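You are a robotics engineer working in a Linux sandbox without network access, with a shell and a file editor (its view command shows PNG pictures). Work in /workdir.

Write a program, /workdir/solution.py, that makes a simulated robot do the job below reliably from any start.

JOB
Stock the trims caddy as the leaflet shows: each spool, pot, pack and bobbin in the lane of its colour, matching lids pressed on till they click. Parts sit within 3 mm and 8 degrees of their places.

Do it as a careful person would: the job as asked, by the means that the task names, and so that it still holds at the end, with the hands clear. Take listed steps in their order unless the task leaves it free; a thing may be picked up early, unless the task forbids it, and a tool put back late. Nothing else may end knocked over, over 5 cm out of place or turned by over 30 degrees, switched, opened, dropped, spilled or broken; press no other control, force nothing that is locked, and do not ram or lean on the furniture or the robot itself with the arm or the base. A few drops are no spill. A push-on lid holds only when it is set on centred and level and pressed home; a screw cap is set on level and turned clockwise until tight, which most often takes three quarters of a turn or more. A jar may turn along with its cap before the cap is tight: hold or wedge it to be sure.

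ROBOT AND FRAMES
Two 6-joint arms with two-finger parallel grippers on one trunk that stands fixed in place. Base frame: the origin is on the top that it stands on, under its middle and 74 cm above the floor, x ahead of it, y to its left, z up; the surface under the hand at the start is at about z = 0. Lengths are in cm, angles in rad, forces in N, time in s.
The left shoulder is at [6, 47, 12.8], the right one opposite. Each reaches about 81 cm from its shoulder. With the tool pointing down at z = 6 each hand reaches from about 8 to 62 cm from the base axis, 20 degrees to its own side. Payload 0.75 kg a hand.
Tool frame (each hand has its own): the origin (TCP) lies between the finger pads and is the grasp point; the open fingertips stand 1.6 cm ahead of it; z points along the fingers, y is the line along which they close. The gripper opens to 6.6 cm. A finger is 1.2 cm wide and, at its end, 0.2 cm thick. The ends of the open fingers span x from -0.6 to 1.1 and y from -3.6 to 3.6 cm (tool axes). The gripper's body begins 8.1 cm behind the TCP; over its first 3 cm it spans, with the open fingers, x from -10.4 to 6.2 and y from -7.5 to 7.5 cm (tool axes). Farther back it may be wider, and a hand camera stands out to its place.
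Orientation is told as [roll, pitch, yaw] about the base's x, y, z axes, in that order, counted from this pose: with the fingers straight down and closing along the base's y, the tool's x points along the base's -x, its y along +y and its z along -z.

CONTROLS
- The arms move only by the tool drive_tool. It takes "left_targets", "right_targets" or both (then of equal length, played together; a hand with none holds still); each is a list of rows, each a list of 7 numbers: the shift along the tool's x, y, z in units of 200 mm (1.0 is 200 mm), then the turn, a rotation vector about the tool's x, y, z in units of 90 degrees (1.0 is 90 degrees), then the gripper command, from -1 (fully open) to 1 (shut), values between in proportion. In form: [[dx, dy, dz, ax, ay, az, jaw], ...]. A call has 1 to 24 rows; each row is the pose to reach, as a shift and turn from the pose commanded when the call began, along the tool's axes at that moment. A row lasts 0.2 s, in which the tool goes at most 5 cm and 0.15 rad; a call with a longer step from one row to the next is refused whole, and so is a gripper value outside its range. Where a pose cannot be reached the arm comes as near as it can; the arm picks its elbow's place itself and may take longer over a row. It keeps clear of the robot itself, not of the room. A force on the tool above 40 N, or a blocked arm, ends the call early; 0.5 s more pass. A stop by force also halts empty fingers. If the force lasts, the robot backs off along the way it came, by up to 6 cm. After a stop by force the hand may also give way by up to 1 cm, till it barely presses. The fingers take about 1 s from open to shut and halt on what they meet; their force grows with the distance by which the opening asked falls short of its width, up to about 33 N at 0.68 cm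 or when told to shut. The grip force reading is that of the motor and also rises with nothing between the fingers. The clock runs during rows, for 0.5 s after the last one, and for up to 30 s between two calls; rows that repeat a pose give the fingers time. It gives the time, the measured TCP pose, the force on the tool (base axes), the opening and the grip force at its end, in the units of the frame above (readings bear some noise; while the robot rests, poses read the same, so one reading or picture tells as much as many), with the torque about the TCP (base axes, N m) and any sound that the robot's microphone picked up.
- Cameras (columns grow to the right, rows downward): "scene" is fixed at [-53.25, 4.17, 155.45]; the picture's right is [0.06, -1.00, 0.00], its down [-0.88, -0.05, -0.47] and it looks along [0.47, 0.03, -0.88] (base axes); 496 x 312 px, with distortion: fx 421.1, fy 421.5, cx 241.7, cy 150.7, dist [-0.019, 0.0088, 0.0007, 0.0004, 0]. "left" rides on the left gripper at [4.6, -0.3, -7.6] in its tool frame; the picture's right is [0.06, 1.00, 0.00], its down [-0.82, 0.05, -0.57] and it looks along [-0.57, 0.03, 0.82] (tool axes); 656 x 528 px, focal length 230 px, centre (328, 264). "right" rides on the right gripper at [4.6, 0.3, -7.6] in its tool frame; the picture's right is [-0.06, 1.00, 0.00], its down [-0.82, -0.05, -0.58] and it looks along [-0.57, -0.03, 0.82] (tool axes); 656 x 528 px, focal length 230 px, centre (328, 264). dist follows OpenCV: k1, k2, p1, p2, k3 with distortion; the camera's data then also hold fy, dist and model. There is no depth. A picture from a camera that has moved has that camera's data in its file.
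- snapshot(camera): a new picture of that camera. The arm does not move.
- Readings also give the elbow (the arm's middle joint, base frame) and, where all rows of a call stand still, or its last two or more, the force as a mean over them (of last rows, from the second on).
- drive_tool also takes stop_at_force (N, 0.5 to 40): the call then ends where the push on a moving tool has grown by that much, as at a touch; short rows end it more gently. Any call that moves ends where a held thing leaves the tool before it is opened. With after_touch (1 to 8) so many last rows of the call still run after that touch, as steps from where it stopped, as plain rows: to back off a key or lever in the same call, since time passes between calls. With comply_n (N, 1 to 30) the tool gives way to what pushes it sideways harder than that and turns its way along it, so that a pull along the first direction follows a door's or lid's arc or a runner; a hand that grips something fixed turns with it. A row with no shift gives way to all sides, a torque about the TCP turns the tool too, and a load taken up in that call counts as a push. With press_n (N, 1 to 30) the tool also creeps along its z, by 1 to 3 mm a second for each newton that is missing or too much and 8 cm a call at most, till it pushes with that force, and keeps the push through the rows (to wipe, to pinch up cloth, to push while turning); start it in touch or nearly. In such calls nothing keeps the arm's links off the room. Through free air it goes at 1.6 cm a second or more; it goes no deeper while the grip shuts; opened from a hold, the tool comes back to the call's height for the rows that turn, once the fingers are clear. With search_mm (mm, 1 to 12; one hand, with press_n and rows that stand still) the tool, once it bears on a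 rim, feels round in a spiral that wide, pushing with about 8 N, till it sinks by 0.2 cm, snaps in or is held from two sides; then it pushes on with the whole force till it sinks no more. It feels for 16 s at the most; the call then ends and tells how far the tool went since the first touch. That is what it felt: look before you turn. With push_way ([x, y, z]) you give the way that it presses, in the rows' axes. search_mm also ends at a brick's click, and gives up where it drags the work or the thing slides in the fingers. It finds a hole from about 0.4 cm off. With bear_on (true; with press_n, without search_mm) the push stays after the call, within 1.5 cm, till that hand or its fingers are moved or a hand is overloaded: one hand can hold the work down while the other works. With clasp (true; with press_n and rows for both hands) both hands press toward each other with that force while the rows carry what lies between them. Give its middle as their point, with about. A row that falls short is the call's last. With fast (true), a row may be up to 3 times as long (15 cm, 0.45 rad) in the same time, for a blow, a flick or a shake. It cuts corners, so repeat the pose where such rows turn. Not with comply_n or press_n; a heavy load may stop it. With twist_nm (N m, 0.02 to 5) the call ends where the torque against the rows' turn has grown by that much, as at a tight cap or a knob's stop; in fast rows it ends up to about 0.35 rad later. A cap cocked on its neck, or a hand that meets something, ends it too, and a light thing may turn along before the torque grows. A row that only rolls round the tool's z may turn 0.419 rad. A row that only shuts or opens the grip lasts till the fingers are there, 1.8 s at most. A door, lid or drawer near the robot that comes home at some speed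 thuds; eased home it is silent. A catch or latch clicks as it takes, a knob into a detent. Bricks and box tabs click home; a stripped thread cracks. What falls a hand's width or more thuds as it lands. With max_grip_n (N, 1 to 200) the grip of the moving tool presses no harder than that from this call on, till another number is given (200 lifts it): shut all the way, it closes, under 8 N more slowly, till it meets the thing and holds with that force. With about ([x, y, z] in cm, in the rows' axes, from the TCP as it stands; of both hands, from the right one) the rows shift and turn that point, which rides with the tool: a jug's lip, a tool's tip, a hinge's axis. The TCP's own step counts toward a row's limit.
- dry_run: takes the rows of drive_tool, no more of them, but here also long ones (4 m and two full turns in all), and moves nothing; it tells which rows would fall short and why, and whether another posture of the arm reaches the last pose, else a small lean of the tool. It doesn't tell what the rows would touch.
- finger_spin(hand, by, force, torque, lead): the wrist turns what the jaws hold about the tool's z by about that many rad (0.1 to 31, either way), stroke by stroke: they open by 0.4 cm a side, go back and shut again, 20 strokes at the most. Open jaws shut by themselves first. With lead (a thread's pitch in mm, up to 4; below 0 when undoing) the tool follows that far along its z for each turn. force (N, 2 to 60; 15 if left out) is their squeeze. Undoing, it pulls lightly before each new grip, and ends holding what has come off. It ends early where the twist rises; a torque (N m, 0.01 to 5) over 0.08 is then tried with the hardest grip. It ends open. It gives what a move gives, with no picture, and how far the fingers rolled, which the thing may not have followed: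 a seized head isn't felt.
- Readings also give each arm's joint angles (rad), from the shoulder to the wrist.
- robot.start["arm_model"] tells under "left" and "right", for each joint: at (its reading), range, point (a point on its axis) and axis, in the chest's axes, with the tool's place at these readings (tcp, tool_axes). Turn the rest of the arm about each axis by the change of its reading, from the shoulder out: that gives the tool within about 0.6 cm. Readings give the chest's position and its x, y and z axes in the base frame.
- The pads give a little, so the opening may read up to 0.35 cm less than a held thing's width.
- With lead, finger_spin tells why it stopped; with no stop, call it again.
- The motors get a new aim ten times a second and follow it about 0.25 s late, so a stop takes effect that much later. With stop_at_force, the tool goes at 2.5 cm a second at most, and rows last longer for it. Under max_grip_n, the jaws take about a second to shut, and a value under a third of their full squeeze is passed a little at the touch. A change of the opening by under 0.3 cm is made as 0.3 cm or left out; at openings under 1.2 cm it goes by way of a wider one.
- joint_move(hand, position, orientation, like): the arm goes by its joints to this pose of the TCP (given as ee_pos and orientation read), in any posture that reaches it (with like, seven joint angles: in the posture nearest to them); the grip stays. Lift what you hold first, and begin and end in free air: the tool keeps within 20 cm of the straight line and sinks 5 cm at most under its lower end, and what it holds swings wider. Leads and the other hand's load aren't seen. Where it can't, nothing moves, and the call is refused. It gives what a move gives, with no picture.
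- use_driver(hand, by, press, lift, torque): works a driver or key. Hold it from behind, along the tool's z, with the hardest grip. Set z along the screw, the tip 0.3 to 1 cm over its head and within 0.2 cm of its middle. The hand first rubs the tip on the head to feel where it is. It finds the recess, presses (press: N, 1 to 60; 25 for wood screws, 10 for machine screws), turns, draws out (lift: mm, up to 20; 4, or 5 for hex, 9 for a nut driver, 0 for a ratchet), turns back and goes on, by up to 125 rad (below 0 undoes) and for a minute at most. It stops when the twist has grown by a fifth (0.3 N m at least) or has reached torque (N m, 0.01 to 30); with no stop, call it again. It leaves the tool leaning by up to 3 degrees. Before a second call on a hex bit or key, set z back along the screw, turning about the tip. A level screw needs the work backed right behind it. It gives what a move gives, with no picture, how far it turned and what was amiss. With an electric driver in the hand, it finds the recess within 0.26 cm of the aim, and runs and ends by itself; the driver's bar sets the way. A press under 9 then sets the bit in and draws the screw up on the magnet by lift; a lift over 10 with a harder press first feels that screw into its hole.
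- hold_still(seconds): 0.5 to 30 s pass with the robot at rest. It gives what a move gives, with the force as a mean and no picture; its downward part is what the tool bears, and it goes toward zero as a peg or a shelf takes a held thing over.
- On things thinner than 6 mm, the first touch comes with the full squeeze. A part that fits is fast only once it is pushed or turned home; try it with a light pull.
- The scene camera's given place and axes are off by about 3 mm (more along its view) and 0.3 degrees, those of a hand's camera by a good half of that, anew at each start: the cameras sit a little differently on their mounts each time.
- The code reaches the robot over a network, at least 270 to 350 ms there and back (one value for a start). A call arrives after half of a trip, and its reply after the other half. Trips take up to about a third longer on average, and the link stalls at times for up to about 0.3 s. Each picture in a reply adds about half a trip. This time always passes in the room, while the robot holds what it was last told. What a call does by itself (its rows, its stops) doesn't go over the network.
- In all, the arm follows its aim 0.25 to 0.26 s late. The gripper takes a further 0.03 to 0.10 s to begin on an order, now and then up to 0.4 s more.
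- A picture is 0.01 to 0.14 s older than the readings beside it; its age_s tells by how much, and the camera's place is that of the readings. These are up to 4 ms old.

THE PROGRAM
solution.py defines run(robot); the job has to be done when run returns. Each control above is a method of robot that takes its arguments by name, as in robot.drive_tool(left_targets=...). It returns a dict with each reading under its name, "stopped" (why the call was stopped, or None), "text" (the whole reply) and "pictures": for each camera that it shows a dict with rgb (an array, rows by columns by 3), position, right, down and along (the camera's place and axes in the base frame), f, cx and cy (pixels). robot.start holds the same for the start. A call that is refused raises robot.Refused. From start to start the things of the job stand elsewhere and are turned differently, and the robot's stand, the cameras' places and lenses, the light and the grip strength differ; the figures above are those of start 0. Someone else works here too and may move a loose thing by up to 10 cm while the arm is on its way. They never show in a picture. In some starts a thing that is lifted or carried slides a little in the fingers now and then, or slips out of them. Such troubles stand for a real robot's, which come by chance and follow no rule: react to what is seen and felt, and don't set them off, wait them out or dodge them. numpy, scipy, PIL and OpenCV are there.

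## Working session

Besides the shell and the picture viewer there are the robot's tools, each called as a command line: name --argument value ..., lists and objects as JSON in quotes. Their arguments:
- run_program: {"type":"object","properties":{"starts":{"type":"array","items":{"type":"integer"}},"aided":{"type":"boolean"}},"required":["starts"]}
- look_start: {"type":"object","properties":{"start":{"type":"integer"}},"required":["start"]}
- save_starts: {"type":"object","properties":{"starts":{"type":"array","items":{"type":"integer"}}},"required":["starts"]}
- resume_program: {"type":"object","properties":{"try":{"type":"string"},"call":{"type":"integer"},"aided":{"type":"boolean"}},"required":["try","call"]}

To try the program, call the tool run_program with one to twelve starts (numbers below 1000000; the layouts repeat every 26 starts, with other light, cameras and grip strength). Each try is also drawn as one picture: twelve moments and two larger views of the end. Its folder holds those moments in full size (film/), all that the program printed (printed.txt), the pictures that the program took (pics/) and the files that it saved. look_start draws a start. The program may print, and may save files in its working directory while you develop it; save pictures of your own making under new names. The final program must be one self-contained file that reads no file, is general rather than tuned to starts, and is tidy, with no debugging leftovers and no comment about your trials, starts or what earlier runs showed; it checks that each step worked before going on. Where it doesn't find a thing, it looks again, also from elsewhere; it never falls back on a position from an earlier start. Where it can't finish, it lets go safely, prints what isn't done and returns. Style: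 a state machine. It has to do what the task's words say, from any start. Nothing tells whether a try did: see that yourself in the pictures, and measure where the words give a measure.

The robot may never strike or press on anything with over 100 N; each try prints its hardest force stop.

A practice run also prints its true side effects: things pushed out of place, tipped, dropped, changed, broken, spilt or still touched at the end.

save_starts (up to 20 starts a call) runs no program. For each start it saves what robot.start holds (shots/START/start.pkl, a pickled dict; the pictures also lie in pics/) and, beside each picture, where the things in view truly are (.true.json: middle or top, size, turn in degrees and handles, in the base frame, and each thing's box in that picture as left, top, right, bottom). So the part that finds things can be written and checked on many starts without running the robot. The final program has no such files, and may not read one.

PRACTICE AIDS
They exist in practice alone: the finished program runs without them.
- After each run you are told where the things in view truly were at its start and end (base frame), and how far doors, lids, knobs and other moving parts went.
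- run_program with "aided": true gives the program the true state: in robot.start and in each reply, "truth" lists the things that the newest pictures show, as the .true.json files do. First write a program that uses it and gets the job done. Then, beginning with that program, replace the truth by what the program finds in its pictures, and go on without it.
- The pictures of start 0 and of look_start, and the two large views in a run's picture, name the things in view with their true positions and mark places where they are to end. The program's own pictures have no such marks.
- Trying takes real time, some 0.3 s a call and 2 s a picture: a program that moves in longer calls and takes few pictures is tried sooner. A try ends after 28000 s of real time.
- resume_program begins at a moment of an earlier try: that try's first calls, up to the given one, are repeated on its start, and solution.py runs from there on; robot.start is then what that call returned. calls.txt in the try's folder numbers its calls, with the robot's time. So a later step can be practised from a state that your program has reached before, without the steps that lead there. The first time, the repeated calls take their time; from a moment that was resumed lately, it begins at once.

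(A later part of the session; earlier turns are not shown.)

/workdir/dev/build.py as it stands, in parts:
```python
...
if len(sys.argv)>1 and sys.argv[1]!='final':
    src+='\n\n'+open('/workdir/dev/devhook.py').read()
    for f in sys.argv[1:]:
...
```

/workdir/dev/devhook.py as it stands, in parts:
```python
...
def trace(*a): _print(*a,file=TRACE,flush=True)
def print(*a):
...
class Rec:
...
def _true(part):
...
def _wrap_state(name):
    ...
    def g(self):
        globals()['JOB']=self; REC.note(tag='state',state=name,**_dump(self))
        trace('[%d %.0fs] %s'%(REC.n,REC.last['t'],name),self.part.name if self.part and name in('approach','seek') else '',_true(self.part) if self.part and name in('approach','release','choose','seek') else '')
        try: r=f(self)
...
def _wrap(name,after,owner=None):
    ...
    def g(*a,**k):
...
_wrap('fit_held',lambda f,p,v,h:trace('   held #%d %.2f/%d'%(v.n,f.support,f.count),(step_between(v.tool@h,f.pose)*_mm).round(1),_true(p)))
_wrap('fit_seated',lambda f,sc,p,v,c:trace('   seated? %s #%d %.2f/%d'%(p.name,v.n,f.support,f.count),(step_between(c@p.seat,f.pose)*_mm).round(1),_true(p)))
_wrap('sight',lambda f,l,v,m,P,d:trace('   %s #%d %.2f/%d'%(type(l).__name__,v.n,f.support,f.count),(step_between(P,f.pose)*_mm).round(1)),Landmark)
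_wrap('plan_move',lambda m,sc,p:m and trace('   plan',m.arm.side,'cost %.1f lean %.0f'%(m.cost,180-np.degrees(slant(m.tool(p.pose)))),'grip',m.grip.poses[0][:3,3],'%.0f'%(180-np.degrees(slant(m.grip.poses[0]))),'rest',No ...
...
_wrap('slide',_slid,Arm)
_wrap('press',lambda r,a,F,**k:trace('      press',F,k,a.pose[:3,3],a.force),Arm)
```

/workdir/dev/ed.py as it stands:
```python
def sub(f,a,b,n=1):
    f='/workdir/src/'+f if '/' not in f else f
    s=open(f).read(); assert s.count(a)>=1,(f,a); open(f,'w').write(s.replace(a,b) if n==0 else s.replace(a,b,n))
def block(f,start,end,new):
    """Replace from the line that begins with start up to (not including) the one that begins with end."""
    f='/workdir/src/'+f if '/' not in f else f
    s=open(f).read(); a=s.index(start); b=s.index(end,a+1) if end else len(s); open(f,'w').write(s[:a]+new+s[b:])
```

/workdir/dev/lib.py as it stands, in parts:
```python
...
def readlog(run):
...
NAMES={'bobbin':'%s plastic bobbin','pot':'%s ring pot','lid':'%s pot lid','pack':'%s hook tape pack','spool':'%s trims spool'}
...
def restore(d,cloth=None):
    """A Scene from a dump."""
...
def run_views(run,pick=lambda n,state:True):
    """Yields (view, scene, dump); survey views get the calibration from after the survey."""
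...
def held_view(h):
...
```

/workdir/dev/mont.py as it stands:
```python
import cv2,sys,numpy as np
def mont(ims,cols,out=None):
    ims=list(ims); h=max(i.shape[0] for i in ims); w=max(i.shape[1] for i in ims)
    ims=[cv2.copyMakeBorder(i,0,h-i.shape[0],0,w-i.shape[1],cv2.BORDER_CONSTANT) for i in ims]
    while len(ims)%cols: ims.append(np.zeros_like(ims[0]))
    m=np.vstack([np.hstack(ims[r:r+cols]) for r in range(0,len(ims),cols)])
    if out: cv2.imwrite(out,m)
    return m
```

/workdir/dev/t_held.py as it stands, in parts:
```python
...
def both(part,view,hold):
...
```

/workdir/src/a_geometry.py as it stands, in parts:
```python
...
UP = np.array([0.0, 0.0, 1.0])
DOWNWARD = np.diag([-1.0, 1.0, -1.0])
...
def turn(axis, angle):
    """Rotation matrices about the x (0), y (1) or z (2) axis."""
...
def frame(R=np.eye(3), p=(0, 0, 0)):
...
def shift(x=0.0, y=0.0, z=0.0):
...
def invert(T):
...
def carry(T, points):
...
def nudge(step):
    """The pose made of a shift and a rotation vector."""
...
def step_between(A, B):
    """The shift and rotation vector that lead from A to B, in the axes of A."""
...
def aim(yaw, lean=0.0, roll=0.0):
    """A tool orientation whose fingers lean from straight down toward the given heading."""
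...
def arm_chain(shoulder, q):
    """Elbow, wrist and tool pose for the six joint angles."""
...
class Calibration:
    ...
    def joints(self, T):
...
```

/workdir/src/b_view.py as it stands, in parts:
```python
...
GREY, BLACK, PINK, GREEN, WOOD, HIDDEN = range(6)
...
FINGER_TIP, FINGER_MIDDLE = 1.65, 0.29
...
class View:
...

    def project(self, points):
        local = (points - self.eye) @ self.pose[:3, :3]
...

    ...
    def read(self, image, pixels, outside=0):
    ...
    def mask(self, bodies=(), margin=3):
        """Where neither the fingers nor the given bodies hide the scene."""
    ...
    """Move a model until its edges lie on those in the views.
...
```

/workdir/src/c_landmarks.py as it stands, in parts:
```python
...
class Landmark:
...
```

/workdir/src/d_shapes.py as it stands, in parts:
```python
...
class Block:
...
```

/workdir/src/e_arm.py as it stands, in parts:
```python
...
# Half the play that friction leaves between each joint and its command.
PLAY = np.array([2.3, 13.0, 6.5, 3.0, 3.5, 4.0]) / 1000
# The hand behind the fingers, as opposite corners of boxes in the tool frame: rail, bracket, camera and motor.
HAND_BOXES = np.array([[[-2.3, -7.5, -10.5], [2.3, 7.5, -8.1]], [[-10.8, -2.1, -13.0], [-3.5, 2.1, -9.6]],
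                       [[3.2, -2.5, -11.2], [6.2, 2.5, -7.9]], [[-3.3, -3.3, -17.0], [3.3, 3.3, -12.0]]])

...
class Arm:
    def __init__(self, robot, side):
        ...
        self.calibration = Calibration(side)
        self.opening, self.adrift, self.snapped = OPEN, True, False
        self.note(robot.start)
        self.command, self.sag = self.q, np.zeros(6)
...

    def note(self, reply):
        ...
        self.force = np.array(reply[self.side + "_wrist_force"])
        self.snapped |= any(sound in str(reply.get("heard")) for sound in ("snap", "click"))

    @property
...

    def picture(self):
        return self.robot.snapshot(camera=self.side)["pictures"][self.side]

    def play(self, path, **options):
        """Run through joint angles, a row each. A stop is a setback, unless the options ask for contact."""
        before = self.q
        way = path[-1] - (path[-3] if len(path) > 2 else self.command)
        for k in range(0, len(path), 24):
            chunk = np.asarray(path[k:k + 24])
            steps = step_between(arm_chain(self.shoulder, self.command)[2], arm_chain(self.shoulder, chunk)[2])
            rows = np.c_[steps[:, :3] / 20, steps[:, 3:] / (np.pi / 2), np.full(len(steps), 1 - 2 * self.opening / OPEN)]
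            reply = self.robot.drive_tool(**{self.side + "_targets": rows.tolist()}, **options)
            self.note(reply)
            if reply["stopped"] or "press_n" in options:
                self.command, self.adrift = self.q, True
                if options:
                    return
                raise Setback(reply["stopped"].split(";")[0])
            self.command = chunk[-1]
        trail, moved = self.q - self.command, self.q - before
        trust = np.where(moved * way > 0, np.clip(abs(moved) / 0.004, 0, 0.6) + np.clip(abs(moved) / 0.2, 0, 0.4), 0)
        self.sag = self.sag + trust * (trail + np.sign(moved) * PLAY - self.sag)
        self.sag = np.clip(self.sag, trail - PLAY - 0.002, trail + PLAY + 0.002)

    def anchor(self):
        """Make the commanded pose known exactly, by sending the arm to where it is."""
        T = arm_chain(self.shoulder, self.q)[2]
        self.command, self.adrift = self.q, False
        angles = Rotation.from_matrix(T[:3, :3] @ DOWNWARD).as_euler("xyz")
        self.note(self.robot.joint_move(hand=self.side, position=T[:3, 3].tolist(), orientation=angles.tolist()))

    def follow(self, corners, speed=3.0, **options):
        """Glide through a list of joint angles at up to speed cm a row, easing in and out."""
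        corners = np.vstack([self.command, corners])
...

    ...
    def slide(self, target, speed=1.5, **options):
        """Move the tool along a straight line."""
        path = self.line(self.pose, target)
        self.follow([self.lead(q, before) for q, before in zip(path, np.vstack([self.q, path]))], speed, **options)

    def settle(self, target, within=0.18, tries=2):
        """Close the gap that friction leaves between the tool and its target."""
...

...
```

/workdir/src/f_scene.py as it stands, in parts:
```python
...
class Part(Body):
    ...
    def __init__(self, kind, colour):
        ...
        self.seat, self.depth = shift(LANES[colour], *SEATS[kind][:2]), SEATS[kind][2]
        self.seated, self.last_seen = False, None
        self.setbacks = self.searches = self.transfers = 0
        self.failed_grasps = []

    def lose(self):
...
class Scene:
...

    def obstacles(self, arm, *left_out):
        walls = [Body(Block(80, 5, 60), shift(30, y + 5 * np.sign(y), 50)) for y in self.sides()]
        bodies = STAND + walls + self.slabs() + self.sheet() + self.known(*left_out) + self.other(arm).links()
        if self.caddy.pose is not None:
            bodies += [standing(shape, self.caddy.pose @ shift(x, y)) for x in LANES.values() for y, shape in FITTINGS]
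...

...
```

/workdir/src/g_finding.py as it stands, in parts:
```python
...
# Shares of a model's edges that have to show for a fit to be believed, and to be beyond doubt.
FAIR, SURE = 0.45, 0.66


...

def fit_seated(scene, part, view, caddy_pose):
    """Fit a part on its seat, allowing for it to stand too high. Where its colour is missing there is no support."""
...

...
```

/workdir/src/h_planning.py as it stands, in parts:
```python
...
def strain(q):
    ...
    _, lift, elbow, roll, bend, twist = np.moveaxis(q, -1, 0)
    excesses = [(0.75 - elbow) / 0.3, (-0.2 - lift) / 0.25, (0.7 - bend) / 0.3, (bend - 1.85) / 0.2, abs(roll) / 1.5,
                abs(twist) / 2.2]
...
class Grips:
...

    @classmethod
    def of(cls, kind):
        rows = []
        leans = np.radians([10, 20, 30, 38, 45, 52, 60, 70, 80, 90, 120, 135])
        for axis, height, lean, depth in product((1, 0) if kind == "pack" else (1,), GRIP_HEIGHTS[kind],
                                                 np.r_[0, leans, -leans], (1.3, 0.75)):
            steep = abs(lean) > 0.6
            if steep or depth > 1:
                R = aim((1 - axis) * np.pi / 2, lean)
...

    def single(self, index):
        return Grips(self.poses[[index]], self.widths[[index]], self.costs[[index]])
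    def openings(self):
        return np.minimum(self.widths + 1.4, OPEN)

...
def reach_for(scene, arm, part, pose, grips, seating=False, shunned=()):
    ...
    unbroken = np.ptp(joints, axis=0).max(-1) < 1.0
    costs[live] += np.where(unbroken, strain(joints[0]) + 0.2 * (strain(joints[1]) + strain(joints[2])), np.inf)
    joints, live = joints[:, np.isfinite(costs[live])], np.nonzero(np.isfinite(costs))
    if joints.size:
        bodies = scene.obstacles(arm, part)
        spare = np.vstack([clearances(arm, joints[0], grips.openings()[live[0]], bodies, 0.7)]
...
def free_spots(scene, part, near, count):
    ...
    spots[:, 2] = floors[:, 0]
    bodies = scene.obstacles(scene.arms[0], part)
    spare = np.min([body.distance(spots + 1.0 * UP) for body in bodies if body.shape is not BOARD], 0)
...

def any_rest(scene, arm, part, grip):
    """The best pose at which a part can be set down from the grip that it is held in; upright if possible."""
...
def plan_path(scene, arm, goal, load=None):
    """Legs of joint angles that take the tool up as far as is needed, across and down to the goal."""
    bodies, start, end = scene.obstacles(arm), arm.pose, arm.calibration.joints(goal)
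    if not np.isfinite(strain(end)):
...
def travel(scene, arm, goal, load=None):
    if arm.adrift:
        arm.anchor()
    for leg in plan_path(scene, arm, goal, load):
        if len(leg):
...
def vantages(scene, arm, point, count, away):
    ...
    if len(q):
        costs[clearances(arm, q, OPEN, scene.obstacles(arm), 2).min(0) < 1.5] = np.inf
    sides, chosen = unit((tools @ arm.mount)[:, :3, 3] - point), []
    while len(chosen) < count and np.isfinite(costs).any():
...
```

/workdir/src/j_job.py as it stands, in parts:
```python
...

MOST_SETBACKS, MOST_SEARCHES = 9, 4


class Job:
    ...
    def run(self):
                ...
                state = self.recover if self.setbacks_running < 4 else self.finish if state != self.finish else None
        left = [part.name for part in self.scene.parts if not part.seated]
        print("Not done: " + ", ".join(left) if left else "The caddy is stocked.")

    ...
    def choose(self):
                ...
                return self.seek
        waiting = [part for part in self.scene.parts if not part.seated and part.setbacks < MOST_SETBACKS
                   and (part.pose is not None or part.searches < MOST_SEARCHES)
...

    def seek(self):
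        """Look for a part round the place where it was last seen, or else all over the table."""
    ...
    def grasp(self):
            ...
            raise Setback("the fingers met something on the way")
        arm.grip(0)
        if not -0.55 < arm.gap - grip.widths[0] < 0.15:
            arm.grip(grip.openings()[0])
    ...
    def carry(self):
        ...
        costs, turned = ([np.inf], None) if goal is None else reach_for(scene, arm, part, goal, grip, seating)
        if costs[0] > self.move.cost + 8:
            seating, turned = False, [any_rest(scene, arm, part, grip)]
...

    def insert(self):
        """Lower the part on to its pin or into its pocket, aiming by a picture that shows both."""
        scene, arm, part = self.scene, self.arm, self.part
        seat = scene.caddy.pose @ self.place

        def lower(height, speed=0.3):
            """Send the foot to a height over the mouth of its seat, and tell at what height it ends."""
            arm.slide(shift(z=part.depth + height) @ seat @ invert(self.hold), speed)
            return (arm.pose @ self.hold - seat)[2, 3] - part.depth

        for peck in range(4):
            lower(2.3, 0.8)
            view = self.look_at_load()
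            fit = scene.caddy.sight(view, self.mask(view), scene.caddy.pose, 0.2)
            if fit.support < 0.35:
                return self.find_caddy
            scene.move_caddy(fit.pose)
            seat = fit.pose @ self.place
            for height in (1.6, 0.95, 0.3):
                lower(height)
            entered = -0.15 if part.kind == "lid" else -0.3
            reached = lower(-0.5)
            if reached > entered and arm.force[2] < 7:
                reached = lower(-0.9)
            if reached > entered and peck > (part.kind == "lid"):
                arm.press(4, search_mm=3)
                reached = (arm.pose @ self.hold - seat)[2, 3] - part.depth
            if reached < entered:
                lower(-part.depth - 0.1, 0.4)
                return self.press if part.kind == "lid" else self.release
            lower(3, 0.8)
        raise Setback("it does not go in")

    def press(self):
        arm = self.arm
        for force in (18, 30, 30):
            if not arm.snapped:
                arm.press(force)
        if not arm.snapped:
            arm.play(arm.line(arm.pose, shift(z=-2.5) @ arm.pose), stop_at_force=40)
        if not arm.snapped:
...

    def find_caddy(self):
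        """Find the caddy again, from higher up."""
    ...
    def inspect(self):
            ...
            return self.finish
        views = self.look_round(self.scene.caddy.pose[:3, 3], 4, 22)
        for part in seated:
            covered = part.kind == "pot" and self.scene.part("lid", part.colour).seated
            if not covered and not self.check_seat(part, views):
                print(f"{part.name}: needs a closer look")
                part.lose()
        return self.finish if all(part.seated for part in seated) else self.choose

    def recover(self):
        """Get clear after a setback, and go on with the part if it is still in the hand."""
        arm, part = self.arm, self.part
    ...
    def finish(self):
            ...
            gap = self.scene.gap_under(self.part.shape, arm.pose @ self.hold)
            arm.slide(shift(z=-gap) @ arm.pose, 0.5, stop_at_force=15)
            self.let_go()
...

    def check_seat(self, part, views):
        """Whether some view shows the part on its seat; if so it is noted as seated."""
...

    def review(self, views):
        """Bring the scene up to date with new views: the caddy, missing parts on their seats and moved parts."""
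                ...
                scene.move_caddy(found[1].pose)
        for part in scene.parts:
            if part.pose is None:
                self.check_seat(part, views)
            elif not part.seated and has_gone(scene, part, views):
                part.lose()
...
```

```bash
cd /workdir; cp -r src bak/src_v3; cat > /tmp/e1.py <<'EOF'
exec(open('/workdir/dev/ed.py').read())
sub('e_arm.py','''PLAY = np.array([2.3, 13.0, 6.5, 3.0, 3.5, 4.0]) / 1000
''','''PLAY = np.array([2.3, 13.0, 6.5, 3.0, 3.5, 4.0]) / 1000
# How hard each joint pulls toward its command, in N cm per rad.
STIFFNESS = np.array([43, 265, 227, 20, 55, 10]) * 100.0
''')
sub('e_arm.py','''        self.opening, self.adrift, self.snapped = OPEN, True, False
''','''        self.opening, self.adrift, self.clicked = OPEN, True, False
''')
sub('e_arm.py','''        self.snapped |= any(sound in str(reply.get("heard")) for sound in ("snap", "click"))
''','''        self.listen(reply)

    def listen(self, reply):
        self.clicked |= any(sound in str(reply.get("heard")) for sound in ("snap", "click"))
''')
block('e_arm.py','    def picture(self):','        trail, moved','''    def picture(self):
        reply = self.robot.snapshot(camera=self.side)
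        self.listen(reply)
        return reply["pictures"][self.side]

    def play(self, path, touching=False, **options):
        """Run through joint angles, a row each. A stop is a setback, unless the tool is meant to touch."""
        before = self.q
        way = path[-1] - (path[-3] if len(path) > 2 else self.command)
        for k in range(0, len(path), 24):
            chunk = np.asarray(path[k:k + 24])
            steps = step_between(arm_chain(self.shoulder, self.command)[2], arm_chain(self.shoulder, chunk)[2])
            rows = np.c_[steps[:, :3] / 20, steps[:, 3:] / (np.pi / 2), np.full(len(steps), 1 - 2 * self.opening / OPEN)]
            reply = self.robot.drive_tool(**{self.side + "_targets": rows.tolist()}, **options)
            self.note(reply)
            if reply["stopped"] or "press_n" in options:
                self.adrift = True
                if touching:
                    return
                raise Setback(reply["stopped"].split(";")[0])
            self.command = chunk[-1]
''')
block('e_arm.py','    def anchor(self):','    def follow(','''    def anchor(self):
        """Make the commanded pose known again after a call has left it in doubt, by sending the arm to where it is."""
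        if self.adrift:
            self.command, self.adrift = self.q - self.sag, False
            T = arm_chain(self.shoulder, self.command)[2]
            angles = Rotation.from_matrix(T[:3, :3] @ DOWNWARD).as_euler("xyz")
            self.note(self.robot.joint_move(hand=self.side, position=T[:3, 3].tolist(), orientation=angles.tolist()))

''')
sub('e_arm.py','''        """Move the tool along a straight line."""
''','''        """Move the tool along a straight line."""
        self.anchor()
''')
block('e_arm.py','    def settle(',None,'''    def settle(self, target):
        """Close the gap that friction leaves between the tool and its target."""
        for _ in range(2):
            if distance(self.pose, target) > 0.18 and self.force[2] < 9:
                self.slide(target, 0.3)

    def grip(self, opening, force=200):
        self.anchor()
        self.opening = opening
        self.play([self.command], max_grip_n=force)

    def feel(self):
        """Feel round for the way down with what the hand holds."""
        self.play([self.command] * 5, True, press_n=4, search_mm=3, push_way=(-self.pose[2, :3]).tolist())
        self.anchor()

    def push(self, forces):
        """Push straight down with one force after another until something clicks or gives, then ease off."""
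        self.anchor()
        rest, sag, height = self.command, self.sag, self.pose[2, 3]
        levers = (self.calibration.pose(self.q + 1e-5 * np.eye(6))[:, 2, 3] - height) / 1e-5
        self.clicked = False
        for force in forces:
            self.play(np.linspace(self.command, rest - force * levers / STIFFNESS, 4)[1:], True)
            self.sag = sag
            if self.clicked or self.adrift or self.pose[2, 3] < height - 0.8:
                break
        if not self.adrift:
            self.play(np.linspace(self.command, rest, 5)[1:], True)
        self.sag = sag
        self.anchor()
''')
sub('h_planning.py','''    if arm.adrift:
        arm.anchor()
''','''    arm.anchor()
''')
# planner
sub('f_scene.py','''    def obstacles(self, arm, *left_out):''','''    def obstacles(self, *left_out):''')
sub('f_scene.py',''' + self.known(*left_out) + self.other(arm).links()
''',''' + self.known(*left_out)
''')
sub('h_planning.py','scene.obstacles(arm, part)','scene.obstacles(part)')
sub('h_planning.py','scene.obstacles(scene.arms[0], part)','scene.obstacles(part)')
sub('h_planning.py','bodies, start, end = scene.obstacles(arm), arm.pose','bodies, start, end = scene.obstacles() + scene.other(arm).links(), arm.pose')
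sub('h_planning.py','''        costs[clearances(arm, q, OPEN, scene.obstacles(arm), 2).min(0) < 1.5] = np.inf
''','''        costs[clearances(arm, q, OPEN, scene.obstacles() + scene.other(arm).links(), 2).min(0) < 1.5] = np.inf
''')
sub('h_planning.py','(0.75 - elbow) / 0.3','(0.8 - elbow) / 0.2')
sub('h_planning.py','0.2 * (strain(joints[1]) + strain(joints[2]))','0.35 * (strain(joints[1]) + strain(joints[2]))')
sub('h_planning.py','''    def single(self, index):''','''    @classmethod
    def pressing(cls):
        """Ways to stand the shut fingertips on the middle of a lid."""
        turns = aim(0, np.radians([0, 10, -10, 20, -20, 30, -30]))
        top = (SHAPES["lid"].half[2] + 0.2) * UP
        return cls(frame(turns, top - turns @ (FINGER_MIDDLE, 0, FINGER_TIP)), *np.zeros((2, len(turns))))

    def single(self, index):''')
sub('h_planning.py','''        return np.minimum(self.widths + 1.4, OPEN)''','''        return np.minimum(self.widths + 1.4 * (self.widths > 0), OPEN)''')
sub('h_planning.py','''def any_rest(''','''def plan_press(scene, lid):
    """The arm and the lean of its fingers that are best for pressing on a lid."""
    grips = Grips.pressing()
    options = [reach_for(scene, arm, lid, lid.pose, grips, seating=True) for arm in scene.arms]
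    table = np.array([costs for costs, _ in options])
    if not np.isfinite(table.min()):
        raise Setback("it cannot be reached to press it")
    arm, grip = np.unravel_index(table.argmin(), table.shape)
    return Move(scene.arms[arm], grips.single(grip), invert(lid.pose) @ options[arm][1][grip], None, table.min())


def any_rest(''')
EOF
python /tmp/e1.py; grep -n "obstacles\|snapped\|\.press(" src/*.py dev/t_plan.py dev/devhook.py; cat dev/t_plan.py; ls runs
```

```text
src/f_scene.py:105:    def obstacles(self, *left_out):
src/h_planning.py:126:        bodies = scene.obstacles(part)
src/h_planning.py:139:    bodies = scene.obstacles(part)
src/h_planning.py:225:    bodies, start, end = scene.obstacles() + scene.other(arm).links(), arm.pose, arm.calibration.joints(goal)
src/h_planning.py:270:        costs[clearances(arm, q, OPEN, scene.obstacles() + scene.other(arm).links(), 2).min(0) < 1.5] = np.inf
src/j_job.py:170:                arm.press(4, search_mm=3)
src/j_job.py:181:            if not arm.snapped:
src/j_job.py:182:                arm.press(force)
src/j_job.py:183:        if not arm.snapped:
src/j_job.py:185:        if not arm.snapped:
src/j_job.py:282:        self.arm.snapped = False
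exec(open('/workdir/dev/lib.py').read())
for s in map(int,sys.argv[1:]):
    sc,vs,T=load_scene(s)
    for p,P in zip(sc.parts,pickle.load(open('dev/parts%d.pkl'%s,'rb'))['poses']): p.pose=P
    out=[]; t0=time.time()
    for p in sc.parts:
        txt=p.name[0]+p.kind[:3]+' '
        for k in range(4):
            t=time.time(); m=plan_move(sc,p)
            if m is None: txt+='NONE'; break
            G=m.tool(p.pose); dest=sc.caddy.pose@p.seat if m.rest is None else m.rest
            c,D=reach_for(sc,m.arm,p,dest,m.grip,m.rest is None); H=D[0]@m.grip.poses[0]
            txt+='%s%.0f(%d>%d%s)'%(m.arm.side[0].upper(),m.cost,180-np.degrees(slant(G)),180-np.degrees(slant(H)),'' if m.rest is None else ' at %d,%d|%d'%(*dest[:2,3],np.degrees(slant(dest))))
            a=m.arm; home=a.q
            try:
                plan_path(sc,a,G@shift(z=-STANDOFF)); a.q=a.calibration.joints(shift(z=4)@G); p.pose=None; a.gap=m.grip.widths[0]
                plan_path(sc,a,shift(z=STANDOFF)@H,carry(invert(m.grip.poses[0]),p.shape.skin))
            except Setback as e: txt+='!%s'%e
            a.q=home; a.gap=OPEN; p.pose=dest
            if m.rest is None: break
        if k or m is None or m.cost>10 or '!' in txt: out.append(txt)
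    print(s,round(time.time()-t0),'s','; '.join(out))
003_start1
004_start0
005_start0
006_start0
007_start11
007_start4
008_start2
008_start30
009_start20
010_start0
010_start1
010_start15
010_start17
010_start22
010_start24
010_start3
010_start4
010_start6
010_start9
011_start13
011_start2
012_start13
012_start2
013_start13
013_start2
014_start13
014_start2
015_start2
016_start2
017_start26
017_start27
017_start29
017_start33
017_start35
017_start37
017_start41
017_start43
018_start26
```

```bash
cd /workdir; cat > dev/mk_seat.py <<'EOF'
exec(open('/workdir/dev/lib.py').read())
# groups of views (one state call) with the truth about every seat
def pack(v):
    d={k:x for k,x in v.__dict__.items() if k not in('arm','truth','part','load')}
    for k in('rgb','kinds','clear'): d[k]=cv2.imencode('.png',d[k])[1]
    return d
for run in sys.argv[1:]:
    if os.path.exists(f'dev/seat/{run}.pkl'): continue
    L=readlog(run); truth={}; at={}; grp={}; g=0
    for e in L:
        if e.get('tag')=='state': g+=1
        if e['kind']=='snapshot':
            for t in e['r'].get('truth') or []: truth[t['name']]=dict(t,n=e['n'])
            at[e['n']]=dict(truth); grp[e['n']]=g
    G={}
    for v,sc,d in run_views(run,lambda n,s:s in('release','inspect','seek','press')):
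        T=at[v.n]; c=T['trims caddy']; W=invert(frame(turn(2,np.radians(c['yaw'])),c['centre'][:2]+[1.8])); st={}
        for p in sc.parts:
            t=T.get(NAMES[p.kind]%p.colour)
            if t: st[p.name]=(carry(invert(p.seat)@W,np.array([t['centre']]))[0],min(t['tilt'],180-t['tilt']),v.n-t['n'])
        x=G.setdefault(grp[v.n],dict(run=run,state=d['state'],views=[])); x['views'].append(pack(v)); x['dump']=d; x['true']=st; x['n']=v.n
    os.makedirs('dev/seat',exist_ok=True); pickle.dump(list(G.values()),open(f'dev/seat/{run}.pkl','wb')); print(run,len(G),[ (g['state'][0],len(g['views'])) for g in G.values() if g['state']!='release'])
EOF
(python dev/mk_seat.py 014_start2 017_start26 017_start27 017_start29 017_start33 > /tmp/o1 &  python dev/mk_seat.py 014_start13 017_start35 017_start37 017_start41 017_start43 > /tmp/o2; wait); cat /tmp/o1 /tmp/o2; du -sh dev/seat
```

```text
014_start2 18 [('s', 4), ('s', 4), ('i', 4)]
017_start26 25 [('p', 1), ('p', 1), ('p', 1), ('s', 4), ('i', 4), ('s', 4), ('i', 4), ('s', 4), ('i', 4), ('s', 4)]
017_start27 28 [('s', 20), ('s', 20), ('s', 4), ('p', 1), ('s', 4), ('p', 1), ('s', 20), ('s', 20), ('i', 4), ('s', 4), ('i', 4), ('s', 4), ('i', 4), ('s', 4)]
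017_start29 28 [('s', 20), ('p', 1), ('p', 1), ('p', 1), ('s', 4), ('i', 4), ('s', 4), ('i', 4), ('s', 4), ('s', 20), ('s', 4), ('s', 20), ('i', 4)]
017_start33 21 [('p', 1), ('p', 1), ('p', 1), ('s', 4), ('s', 4), ('i', 4)]
014_start13 17 [('s', 4), ('i', 4)]
017_start35 22 [('s', 4), ('s', 20), ('p', 1), ('p', 1), ('p', 1), ('s', 4), ('i', 4)]
017_start37 22 [('s', 4), ('s', 20), ('p', 1), ('p', 1), ('s', 4), ('p', 1), ('i', 4)]
017_start41 19 [('p', 1), ('s', 4), ('p', 1), ('p', 1), ('i', 4)]
017_start43 19 [('p', 1), ('p', 1), ('p', 1), ('i', 4)]
240M	dev/seat
```

```bash
cd /workdir; cat >> dev/lib.py <<'EOF'
def seat_groups(runs):
    for run in runs:
        for g in pickle.load(open(f'/workdir/dev/seat/{run}.pkl','rb')):
            g['views']=[held_view(dict(view=v)) for v in g['views']]; yield g,restore(g['dump'])
EOF
cat > dev/t_seat2.py <<'EOF'
exec(open('/workdir/dev/lib.py').read())
def steady(sc,views):
    out=[]
    for v in views:
        if np.linalg.norm(v.eye-sc.caddy.pose[:3,3])>36: continue
        f=sc.caddy.sight(v,v.mask(sc.known()),sc.caddy.pose,.25)
        if f.support>.3 and f.count>60:
            w=copy.copy(v); D=sc.caddy.pose@invert(f.pose); w.tool=D@v.tool; w.pose=D@v.pose; w.eye=w.pose[:3,3]; out.append(w)
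    return out
def feats(sc,part,views):
    seat=sc.caddy.pose@part.seat; low=part.depth*(part.kind in('pot','pack'))-part.seat[2,3]-.01
    def outline(eye):
        P,T=part.shape.outline(eye); return P[P[:,2]>low],T[P[:,2]>low]
    inside=.9*part.shape.facets[:,:3]; inside=carry(seat,inside[inside[:,2]>low+.7]); V=[];M=[];K=[]
    for v in sorted(views,key=lambda v:distance(v.pose,seat)):
        m=v.mask([o for o in sc.known(part) if distance(o.pose,v.pose)<distance(seat,v.pose)]); u=v.project(inside)[0]; k=v.read(v.kinds,u[v.read(m,u)>0])
        if len(k)>.4*len(u) and distance(v.pose,seat)<30 and len(V)<4: V.append(v);M.append(m);K.append(k)
    if not V: return None
    K=np.concatenate(K); sl=.04*(len(V)>1)
    down=fit_outline(outline,V,M,seat,(.07,.07,.1,.02,.02,.02),(4,3,2,2),slack=sl)
    R=np.random.default_rng(0).standard_normal((12,6))*(.15,.15,.2,.1,.1,.06)+(0,0,.3,0,0,0)
    offs=[fit_outline(outline,V,M,seat@nudge(r),(.2,.2,.5,.12,.12,.08),(6,4,3,2,2),slack=sl,anchor=seat) for r in R]
    off=max(offs,key=lambda f:f.support)
    e=lambda f:(step_between(seat,f.pose)*[10,10,10,57.3,57.3,57.3])
    return dict(nv=len(V),down=down.support,count=down.count,ed=e(down),off=off.support,eo=e(off),wood=np.mean(K==WOOD),col=np.mean(K==COLOUR_KINDS[part.colour]))
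out=[]
for g,sc in seat_groups(sys.argv[2:]):
    if g['state']=='press': continue
    V=steady(sc,g['views'])
    for i,p in enumerate(sc.parts):
        if g['state']=='release' and i!=g['dump']['part']: continue
        if p.name not in g['true']: continue
        if p.kind=='pot' and sc.part('lid',p.colour).seated: continue
        if p.kind=='lid' and not sc.part('pot',p.colour).seated: continue
        f=feats(sc,p,V)
        if f: out.append(dict(f,run=g['run'],n=g['n'],state=g['state'],name=p.name,true=g['true'][p.name]))
pickle.dump(out,open(sys.argv[1],'wb'))
EOF
time (python dev/t_seat2.py /tmp/s1.pkl 014_start2 017_start26 017_start27 017_start29 017_start33 &  python dev/t_seat2.py /tmp/s2.pkl 014_start13 017_start35 017_start37 017_start41 017_start43; wait)
cat > /tmp/an.py <<'EOF'
import pickle,numpy as np
np.set_printoptions(suppress=True,linewidth=170,precision=2)
A=pickle.load(open('/tmp/s1.pkl','rb'))+pickle.load(open('/tmp/s2.pkl','rb'))
for a in A:
    e,t,age=a['true']; a['cls']='ok' if np.linalg.norm(e)<.31 and t<8 else 'near' if np.linalg.norm(e)<5 else 'absent'
for st in('release','multi'):
  for k in('bobbin','pot','lid','pack','spool'):
    for c in('ok','absent'):
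        B=[a for a in A if a['name'].endswith(k) and a['cls']==c and (a['state']=='release')==(st=='release')]
        if B: print(st,k,c,len(B),'down',np.percentile([a['down'] for a in B],[0,5,50,95,100]),'off-down',np.percentile([a['off']-a['down'] for a in B],[50,95,100]),'wood',np.percentile([a['wood'] for a in B],[0,5,95,100]),'col',np.percentile([a['col'] for a in B],[0,5,95,100]))
for a in A:
    if a['cls']=='near': print(a['run'][9:],a['n'],a['state'][:3],a['name'],a['true'][0].round(1),a['true'][1],'nv',a['nv'],'%.2f %.2f'%(a['down'],a['off']),a['eo'].round(),'w %.2f c %.2f'%(a['wood'],a['col']))
EOF
python /tmp/an.py
```

```text
release bobbin ok 30 down [0.47 0.52 0.65 0.82 0.87] off-down [0.02 0.07 0.08] wood [0. 0. 0. 0.] col [0.01 0.86 1.   1.  ]
release pot ok 30 down [0.46 0.52 0.61 0.69 0.7 ] off-down [0.   0.02 0.03] wood [0.   0.   0.02 0.02] col [0.8  0.82 0.99 1.  ]
release lid ok 27 down [0.32 0.38 0.53 0.67 0.72] off-down [0.02 0.11 0.19] wood [0.   0.   0.   0.01] col [0.7  0.99 1.   1.  ]
release pack ok 27 down [0.52 0.55 0.78 0.89 0.9 ] off-down [0.03 0.2  0.24] wood [0. 0. 0. 0.] col [0.95 0.99 1.   1.  ]
release spool ok 30 down [0.55 0.57 0.66 0.73 0.74] off-down [0.01 0.06 0.09] wood [0. 0. 0. 0.] col [0.96 0.97 1.   1.  ]
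multi bobbin ok 109 down [0.32 0.35 0.6  0.72 0.76] off-down [0.   0.03 0.07] wood [0. 0. 0. 0.] col [0.17 0.64 1.   1.  ]
multi bobbin absent 9 down [0.09 0.1  0.12 0.15 0.15] off-down [0.05 0.07 0.08] wood [0. 0. 0. 0.] col [0.94 0.94 1.   1.  ]
multi pot ok 12 down [0.15 0.16 0.49 0.68 0.69] off-down [0.04 0.13 0.15] wood [0.   0.   0.01 0.02] col [0.77 0.81 1.   1.  ]
multi pot absent 14 down [0.11 0.11 0.15 0.2  0.2 ] off-down [0.06 0.17 0.18] wood [0.19 0.2  0.44 0.46] col [0.36 0.39 0.79 0.8 ]
multi lid ok 110 down [0.36 0.45 0.56 0.64 0.71] off-down [0.   0.04 0.07] wood [0.   0.   0.   0.01] col [0.59 0.82 1.   1.  ]
multi lid absent 7 down [0.26 0.26 0.32 0.35 0.35] off-down [0.05 0.11 0.11] wood [0.   0.   0.02 0.02] col [0.78 0.79 0.99 0.99]
multi pack ok 74 down [0.46 0.5  0.7  0.84 0.86] off-down [0.   0.06 0.13] wood [0. 0. 0. 0.] col [0.93 0.96 1.   1.  ]
multi pack absent 38 down [0.09 0.11 0.24 0.57 0.61] off-down [0.07 0.19 0.3 ] wood [0.11 0.24 0.49 0.56] col [0.28 0.33 0.71 0.86]
multi spool ok 77 down [0.65 0.68 0.75 0.84 0.84] off-down [0.   0.01 0.01] wood [0.   0.   0.   0.01] col [0.91 0.97 1.   1.  ]
multi spool absent 47 down [0.01 0.02 0.05 0.11 0.12] off-down [0.04 0.07 0.09] wood [0.   0.   0.15 0.18] col [0.27 0.32 0.99 1.  ]
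27 471 rel pink pack [0.  1.2 0.1] 90 nv 1 0.46 0.58 [ 1. -0. -7.  2. -7. -1.] w 0.00 c 1.00
27 585 see pink pack [0.  1.2 0.1] 90 nv 3 0.32 0.34 [ 1.  0.  0.  2. -6. -1.] w 0.00 c 1.00
27 626 see pink pack [0.  1.2 0.1] 90 nv 2 0.24 0.52 [ -1.   0. -11.   3.   0.  -1.] w 0.00 c 1.00
27 634 ins pink pack [0.  1.2 0.1] 90 nv 4 0.24 0.27 [-1. -1.  4. -2.  7. -1.] w 0.03 c 0.95
27 644 see pink pack [0.  1.2 0.1] 90 nv 4 0.25 0.25 [-0. -1. -1.  0. -1. -1.] w 0.02 c 0.96
27 695 ins pink pack [0.  1.2 0.1] 90 nv 4 0.21 0.23 [ 0. -1.  2. -0.  3. -1.] w 0.03 c 0.95
27 703 see pink pack [0.  1.2 0.1] 90 nv 4 0.35 0.35 [ 0. -1.  3.  1.  2. -1.] w 0.02 c 0.96
27 711 ins pink pack [0.  1.2 0.1] 90 nv 4 0.22 0.24 [-0.  0. -2. -1. -9.  0.] w 0.03 c 0.96
27 719 see pink pack [0.  1.2 0.1] 90 nv 4 0.31 0.33 [-0. -1.  0.  1.  0. -1.] w 0.02 c 0.96
29 405 rel black pack [-0.1 -1.5  0.1] 80 nv 1 0.44 0.50 [-0. -1. -1.  1.  1.  3.] w 0.03 c 0.89
29 438 see black pack [-0.1 -1.5  0.1] 80 nv 2 0.35 0.48 [ 1. -0. -8.  8. -5.  5.] w 0.01 c 0.87
29 545 ins black pack [-0.1 -1.5  0.1] 80 nv 3 0.16 0.26 [ 1.  4.  5. -7.  2.  2.] w 0.05 c 0.76
29 553 see black pack [-0.1 -1.5  0.1] 80 nv 4 0.24 0.29 [ -1.  -1.   1. -12.  -0.   2.] w 0.06 c 0.82
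29 562 ins black pack [-0.1 -1.5  0.1] 80 nv 2 0.20 0.28 [ 4.  0.  3. -9. -1.  1.] w 0.04 c 0.83
29 570 see black pack [-0.1 -1.5  0.1] 80 nv 4 0.19 0.24 [ -3.  -2.   2. -10.   1.   1.] w 0.13 c 0.74
29 611 see black pack [-0.1 -1.5  0.1] 80 nv 4 0.24 0.35 [ 0.  1. -2. -7. -3. -1.] w 0.12 c 0.76
29 621 see black pack [-0.1 -1.5  0.1] 80 nv 4 0.15 0.26 [ 2.  3.  2. -3. -0.  3.] w 0.06 c 0.82
29 662 see black pack [-0.1 -1.5  0.1] 80 nv 2 0.31 0.46 [-2.  0.  1. -3. -8. -1.] w 0.14 c 0.77
29 671 ins black pack [-0.1 -1.5  0.1] 80 nv 2 0.29 0.33 [-0.  0.  1.  3. -0.  9.] w 0.04 c 0.67
33 680 rel white pack [-0.   0.1  0.7] 17 nv 1 0.65 0.90 [ -2.   0.   0.  -2. -11.   0.] w 0.00 c 1.00
33 788 ins white pack [-0.   0.1  0.7] 17 nv 3 0.26 0.62 [ -0.   2.   6.   2. -17.   1.] w 0.00 c 0.99
real	1m45.888s
user	2m29.872s
sys	0m0.356s
```

```bash
cd /workdir; cat > /tmp/e2.py <<'EOF'
exec(open('/workdir/dev/ed.py').read())
block('g_finding.py','def fit_seated(',None,'''def is_seated(scene, part, views):
    """Whether the views, which are placed by the caddy, show a part on its seat and nothing near that suits better."""
    seat = scene.caddy.pose @ part.seat
    hidden_below = part.depth * (part.kind in ("pot", "pack")) - part.seat[2, 3] - 0.01
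    inside = 0.9 * part.shape.facets[:, :3]
    inside = carry(seat, inside[inside[:, 2] > hidden_below + 0.7])
    looks = []
    for view in sorted(views, key=lambda view: distance(view.pose, seat)):
        away = distance(view.pose, seat)
        mask = view.mask([other for other in scene.known(part) if distance(other.pose, view.pose) < away])
        pixels = view.project(inside)[0]
        kinds = view.read(view.kinds, pixels[view.read(mask, pixels) > 0])
        if len(kinds) > 0.4 * len(pixels) and away < 30 and len(looks) < 4:
            looks.append((view, mask, kinds))
    if not looks:
        return False
    views, masks, kinds = zip(*looks)
    if np.mean(np.concatenate(kinds) == WOOD) > 0.07:
        return False

    def outline(eye):
        points, tangents = part.shape.outline(eye)
        return points[points[:, 2] > hidden_below], tangents[points[:, 2] > hidden_below]

    def fit(start, spread, reaches):
        return fit_outline(outline, views, masks, start, spread, reaches, slack=0.04 * (len(views) > 1), anchor=seat)

    def home(fit):
        error = step_between(seat, fit.pose)
        return np.linalg.norm(error[:3]) < 0.3 and np.linalg.norm(error[3:]) < 0.12

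    starts = np.random.default_rng(0).standard_normal((12, 6)) * (0.15, 0.15, 0.2, 0.1, 0.1, 0.06) + (0, 0, 0.3, 0, 0, 0)
    fits = [fit(seat @ nudge(start), (0.2, 0.2, 0.5, 0.12, 0.12, 0.08), (6, 4, 3, 2, 2)) for start in starts]
    fits.append(fit(seat, (0.07, 0.07, 0.1, 0.02, 0.02, 0.02), (4, 3, 2, 2)))
    best = max(fits, key=lambda fit: fit.support + 0.1 * home(fit))
    return home(best) and best.count > 30 and best.support > SEATED_SUPPORT[part.kind] + 0.1 * (len(views) == 1)
''')
sub('g_finding.py','''FAIR, SURE = 0.45, 0.66
''','''FAIR, SURE = 0.42, 0.62
SEATED_SUPPORT = {"bobbin": 0.28, "pot": 0.33, "lid": 0.41, "pack": 0.44, "spool": 0.42}
''')
sub('b_view.py','''    def project(self, points):''','''    def moved(self, change):
        view = copy.copy(self)
        view.tool, view.pose = change @ self.tool, change @ self.pose
        view.eye = view.pose[:3, 3]
        return view

    def project(self, points):''')
EOF
python /tmp/e2.py
cat > dev/t_seat2.py <<'EOF'
exec(open('/workdir/dev/lib.py').read())
def steady(sc,views):
    out=[]
    for v in views:
        if np.linalg.norm(v.eye-sc.caddy.pose[:3,3])>36: continue
        f=sc.caddy.sight(v,v.mask(sc.known()),sc.caddy.pose,.25)
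        if f.support>.3 and f.count>60: out.append(v.moved(sc.caddy.pose@invert(f.pose)))
    return out
import collections; C=collections.Counter()
_fo=fit_outline; FITS=[]
def fit_outline(*a,**k): f=_fo(*a,**k); FITS.append(f); return f
for g,sc in seat_groups(sys.argv[1:]):
    if g['state']=='press': continue
    V=steady(sc,g['views'])
    for i,p in enumerate(sc.parts):
        if g['state']=='release' and i!=g['dump']['part']: continue
        if g['state']=='seek' and i!=g['dump']['part'] and (p.pose is not None): continue
        if p.name not in g['true']: continue
        if p.kind=='pot' and np.linalg.norm(g['true'].get(p.colour+' lid',[np.ones(3)*9])[0])<1: continue
        if p.kind=='lid' and not sc.part('pot',p.colour).seated: continue
        e,t,age=g['true'][p.name]; ok=np.linalg.norm(e)<.31 and t<8; FITS.clear(); r=is_seated(sc,p,V); C[g['state'][:3],bool(ok),bool(r)]+=1
        if r!=ok:
            b=max(FITS,key=lambda f:f.support) if FITS else None
            print(g['run'],g['n'],g['state'],p.name,'true',ok,e.round(1),t,b and '%.2f/%d down %.2f'%(b.support,b.count,FITS[-1].support),b and (step_between(sc.caddy.pose@p.seat,b.pose)*[10,10,10,57,57,57]).round())
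print(sorted(C.items()))
EOF
time (python dev/t_seat2.py 014_start2 017_start26 017_start27 017_start29 017_start33 >/tmp/o1 &  python dev/t_seat2.py 014_start13 017_start35 017_start37 017_start41 017_start43 >/tmp/o2; wait); cat /tmp/o1 /tmp/o2
```

```text
014_start2 405 release black pack true True [0.1 0.  0. ] 0 0.76/94 down 0.52 [-2. -0.  6. -0.  1.  1.]
014_start2 621 inspect black lid true True [-0.1  0.1  0. ] 0 0.46/122 down 0.45 [-1.  1.  0. -1. -1.  0.]
017_start26 391 seek white lid true True [ 0.1 -0.1  0. ] 0 None None
017_start26 545 inspect black spool true True [0.  0.1 0. ] 0 None None
017_start26 561 inspect black spool true True [0.  0.1 0. ] 0 None None
017_start26 577 inspect black spool true True [0.  0.1 0. ] 0 None None
017_start27 634 inspect pink bobbin true True [ 0. -0.  0.] 0 None None
017_start27 634 inspect white bobbin true True [0. 0. 0.] 0 None None
017_start27 695 inspect pink bobbin true True [ 0. -0.  0.] 0 None None
017_start27 695 inspect white bobbin true True [0. 0. 0.] 0 None None
017_start27 711 inspect pink bobbin true True [ 0. -0.  0.] 0 None None
017_start27 711 inspect white bobbin true True [0. 0. 0.] 0 None None
017_start29 330 release pink lid true True [-0.1  0.1  0. ] 0 0.49/137 down 0.41 [-1.  0.  1. -1. -1. -0.]
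017_start29 429 release pink pack true True [-0.  -0.1  0. ] 0 0.70/88 down 0.55 [ 2.  0. -7.  3.  3.  1.]
017_start29 562 inspect black bobbin true True [ 0. -0.  0.] 0 0.34/95 down 0.33 [ 0. -0. -0.  1. -2.  0.]
017_start33 589 release black lid true True [0.1 0.2 0. ] 0 0.48/146 down 0.37 [ 1.  1. -1. -1. -3. -0.]
[(('ins', False, False), 8), (('ins', True, False), 11), (('ins', True, True), 113), (('rel', False, False), 4), (('rel', True, False), 4), (('rel', True, True), 66), (('see', False, False), 15), (('see', True, False), 1), (('see', True, True), 14)]
017_start35 386 release black pack true True [0.1 0.  0. ] 0 0.70/90 down 0.59 [-0. -1.  6. -1. -3. -0.]
017_start37 326 release pink lid true True [-0.1  0.1  0. ] 0 0.37/132 down 0.32 [-1.  0.  0.  1. -0. -0.]
017_start37 364 release white lid true True [-0.1  0.1  0. ] 0 0.47/135 down 0.46 [-1.  0.  1. -2. -0.  0.]
[(('ins', True, True), 60), (('rel', True, False), 3), (('rel', True, True), 71), (('see', False, False), 4), (('see', True, True), 4)]
real	0m50.557s
user	1m16.726s
sys	0m0.348s
```

```bash
cd /workdir; cat > /tmp/e3.py <<'EOF'
exec(open('/workdir/dev/ed.py').read())
J='j_job.py'
sub('f_scene.py','''        self.seated, self.last_seen = False, None
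        self.setbacks = self.searches = self.transfers = 0
        self.failed_grasps = []
''','''        self.seated, self.clicked, self.last_seen = False, False, None
        self.setbacks = self.searches = self.transfers = self.presses = 0
        self.failed_grasps = []

    @property
    def done(self):
        return self.seated and (self.clicked or self.kind != "lid")
''')
sub(J,'''MOST_SETBACKS, MOST_SEARCHES = 9, 4
''','''MOST_SETBACKS, MOST_SEARCHES, MOST_PRESSES = 9, 4, 3
GRIP_FORCES = {"bobbin": 200, "pot": 200, "lid": 200, "pack": 16, "spool": 200}
''')
sub(J,'''for part in self.scene.parts if not part.seated]
        print(''','''for part in self.scene.parts if not part.done]
        print(''')
block(J,'        waiting = [part for part','    def seek(self):','''        waiting = [part for part in self.scene.parts if not part.done and part.setbacks < MOST_SETBACKS
                   and part.presses < MOST_PRESSES and (part.pose is not None or part.searches < MOST_SEARCHES)
                   and (part.kind != "lid" or self.scene.part("pot", part.colour).seated)]
        if not waiting:
            self.part = None
            return self.inspect
        self.part = min(waiting, key=lambda part: (KINDS.index(part.kind), part.setbacks // 3))
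        return self.seek if self.part.pose is None else self.press if self.part.seated else self.approach

''')
sub(J,'        arm.grip(0)\n        if not -0.55','        arm.grip(0, GRIP_FORCES[part.kind])\n        if not -0.55')
sub(J,'self.move.cost + 8','self.move.cost + 12')
block(J,'    def insert(self):','    def find_caddy(self):','''    def insert(self):
        """Lower the part on to its pin or into its pocket, aiming by pictures that show both."""
        scene, arm, part = self.scene, self.arm, self.part
        mouth, seat = part.depth, scene.caddy.pose @ self.place
        entered = mouth - (0.15 if part.kind == "lid" else 0.3)

        def height():
            return (arm.pose @ self.hold - seat)[2, 3]

        def lower(to, speed=0.3):
            arm.slide(shift(z=to) @ seat @ invert(self.hold), speed)

        def sight():
            view = self.look_at_load()
            fit = scene.caddy.sight(view, self.mask(view), scene.caddy.pose, 0.2)
            if fit.support > 0.35:
                scene.move_caddy(fit.pose)
                seat[:] = fit.pose @ self.place
            return fit.support > 0.35

        for peck in range(4):
            lower(mouth + 2.3, 0.8)
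            if not sight():
                return self.find_caddy
            arm.clicked = False
            for step in (1.6, 0.95, 0.3, -0.5):
                lower(mouth + step)
            if height() > entered and arm.force[2] < 7:
                lower(mouth - 0.9)
            if height() > entered and peck > (part.kind == "lid"):
                arm.feel()
            for again in (False, True) if height() < entered else ():
                lower(-0.1, 0.4)
                if part.kind == "lid":
                    arm.push((7, 13, 19))
                    return self.release
                if again:
                    arm.push((5,))
                sight()
                if height() < 0.3:
                    return self.release
            lower(mouth + 3, 0.8)
        raise Setback("it does not go in")

    def release(self):
        """Let go of the part and see that it sits where it should."""
        part = self.part
        part.pose, part.clicked, part.presses = self.arm.pose @ self.hold, self.arm.clicked, 0
        self.let_go()
        if not self.confirm(part, self.by_caddy([self.scene.look(self.arm)])):
            raise Setback("it does not show in its place")
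        print(f"{part.name}: in place")
        return self.choose

    def press(self):
        """Press a lid that has not clicked yet with the shut fingertips."""
        scene, lid = self.scene, self.part
        self.move = plan_press(scene, lid)
        self.arm = arm = self.move.arm
        park(scene, scene.other(arm))
        arm.opening = OPEN
        travel(scene, arm, shift(z=4) @ self.move.tool(lid.pose))
        if self.caddy_has_moved(scene.look(arm)):
            return self.find_caddy
        arm.grip(0)
        arm.clicked = False
        for height, speed in ((1.5, 0.8), (0.5, 0.3), (-0.1, 0.3)):
            arm.slide(shift(z=height) @ self.move.tool(lid.pose), speed)
        arm.push((14, 42) if lid.presses else (10, 17, 23, 28))
        lid.presses += 1
        arm.slide(shift(z=4) @ self.move.tool(lid.pose), 0.8)
        arm.grip(OPEN)
        lid.clicked = arm.clicked
        if not self.confirm(lid, self.by_caddy([scene.look(arm)])) or not lid.clicked:
            raise Setback("it is not pressed home")
        return self.choose

''')
block(J,'        views = self.look_round(self.scene.caddy.pose[:3, 3], 4, 22)','    def recover(self):','''        views = self.look_round(self.scene.caddy.pose[:3, 3], 4, 22)
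        self.review(views)
        views = self.by_caddy(views)
        for part in seated:
            covered = part.kind == "pot" and self.scene.part("lid", part.colour).seated
            if not covered and not self.confirm(part, views):
                print(f"{part.name}: no longer in its place")
        return self.finish if all(part.seated for part in seated) else self.choose

''')
sub(J,'arm.slide(shift(z=-gap) @ arm.pose, 0.5, stop_at_force=15)','arm.slide(shift(z=-gap) @ arm.pose, 0.5, touching=True, stop_at_force=15)')
sub(J,'        self.arm.snapped = False\n','')
block(J,'    def check_seat(self','    def review(self','''    def by_caddy(self, views):
        """The views that show the caddy, each moved so that it shows just where it is believed to be."""
        caddy = self.scene.caddy
        fits = [(view, caddy.sight(view, self.mask(view), caddy.pose, 0.25))
                for view in views if distance(view.pose, caddy.pose) < 36]
        return [view.moved(caddy.pose @ invert(fit.pose)) for view, fit in fits if fit.support > 0.3 and fit.count > 60]

    def check_seat(self, part, views):
        if is_seated(self.scene, part, views):
            part.seated, part.pose = True, self.scene.caddy.pose @ part.seat
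            return True
        return False

    def confirm(self, part, views):
        """See that a part is on its seat, from more sides if need be. If it is not, it counts as lost."""
        if not (self.check_seat(part, views)
                or self.check_seat(part, self.by_caddy(self.look_round(part.pose[:3, 3], 4, 19)))):
            part.lose()
        return part.seated

''')
sub(J,'''        for part in scene.parts:
            if part.pose is None:
                self.check_seat(part, views)
''','''        placed = self.by_caddy(views)
        for part in scene.parts:
            if part.pose is None:
                self.check_seat(part, placed)
''')
sub('e_arm.py','''        self.clicked = False
        for force in forces:
            self.play(np.linspace(self.command, rest - force * levers / STIFFNESS, 4)[1:], True)
            self.sag = sag
            if self.clicked or self.adrift or self.pose[2, 3] < height - 0.8:
                break
''','''        for force in forces:
            if not (self.clicked or self.adrift or self.pose[2, 3] < height - 0.8):
                self.play(np.linspace(self.command, rest - force * levers / STIFFNESS, 4)[1:], True)
''')
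D='/workdir/dev/devhook.py'
block(D,"_wrap('fit_seated'","_wrap('sight'","_wrap('is_seated',lambda r,sc,p,v:trace('   seated? %s %s'%(p.name,[w.n for w in v]),r,_true(p)))\n")
block(D,"_wrap('press',",None,'''_wrap('feel',lambda r,a:trace('      feel',a.pose[:3,3],a.force),Arm)
_push,_play=Arm.push,Arm.play
def _pushed(a,F):
    z=a.pose[2,3]; P=a.pose
    def play(path,*x,**k): _play(a,path,*x,**k); trace('      push #%d'%REC.n,((a.pose-P)[:3,3]*10).round(1),a.force,a.clicked)
    trace('      PUSH',F,a.force); a.play=play
    try: _push(a,F)
    finally: del a.play
Arm.push=_pushed
''')
sub(D,"if self.part and name in('approach','seek') else","if self.part and name in('approach','seek','press') else")
sub(D,"name in('approach','release','choose','seek')","name in('approach','release','choose','seek','press')")
EOF
python /tmp/e3.py; python dev/build.py log; cat dev/t_find.py
```

```text
2127 lines
exec(open('/workdir/dev/lib.py').read())
_id=identify; sup={}
def identify(*a):
    r=_id(*a)
    if r: sup.setdefault(r[0].name,[]).append(round(float(r[1].support),2))
    return r
for s in map(int,sys.argv[1:]):
    sc,vs,T=load_scene(s); t=time.time(); sup.clear(); find(sc,vs,TABLE_XS,sc.sides()*.88); out=[]
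    for p in sc.parts:
        c,tr=T[p.kind,p.colour]
        if p.pose is None: out.append(p.name+' MISSING'); continue
        e=p.pose[:3,3]-c; dt=np.degrees(slant(p.pose))-tr['tilt']
        if abs(e).max()>.45 or abs(dt)>3.5 or len(sup[p.name])>1 or max(sup[p.name])<.6: out.append('%s %s %d/%d %s'%(p.name,e.round(1),np.degrees(slant(p.pose)),tr['tilt'],sup[p.name]))
        if p.kind=='pack' and tr['tilt']>45: out.append('top %s'%p.pose[:2,2].round(1))
    C=sc.cloth.cells; print(s,round(time.time()-t),'s',len(C),C.min(0),C.max(0),'; '.join(out))
    pickle.dump(dict(poses=[p.pose for p in sc.parts]),open('dev/parts%d.pkl'%s,'wb'))
```

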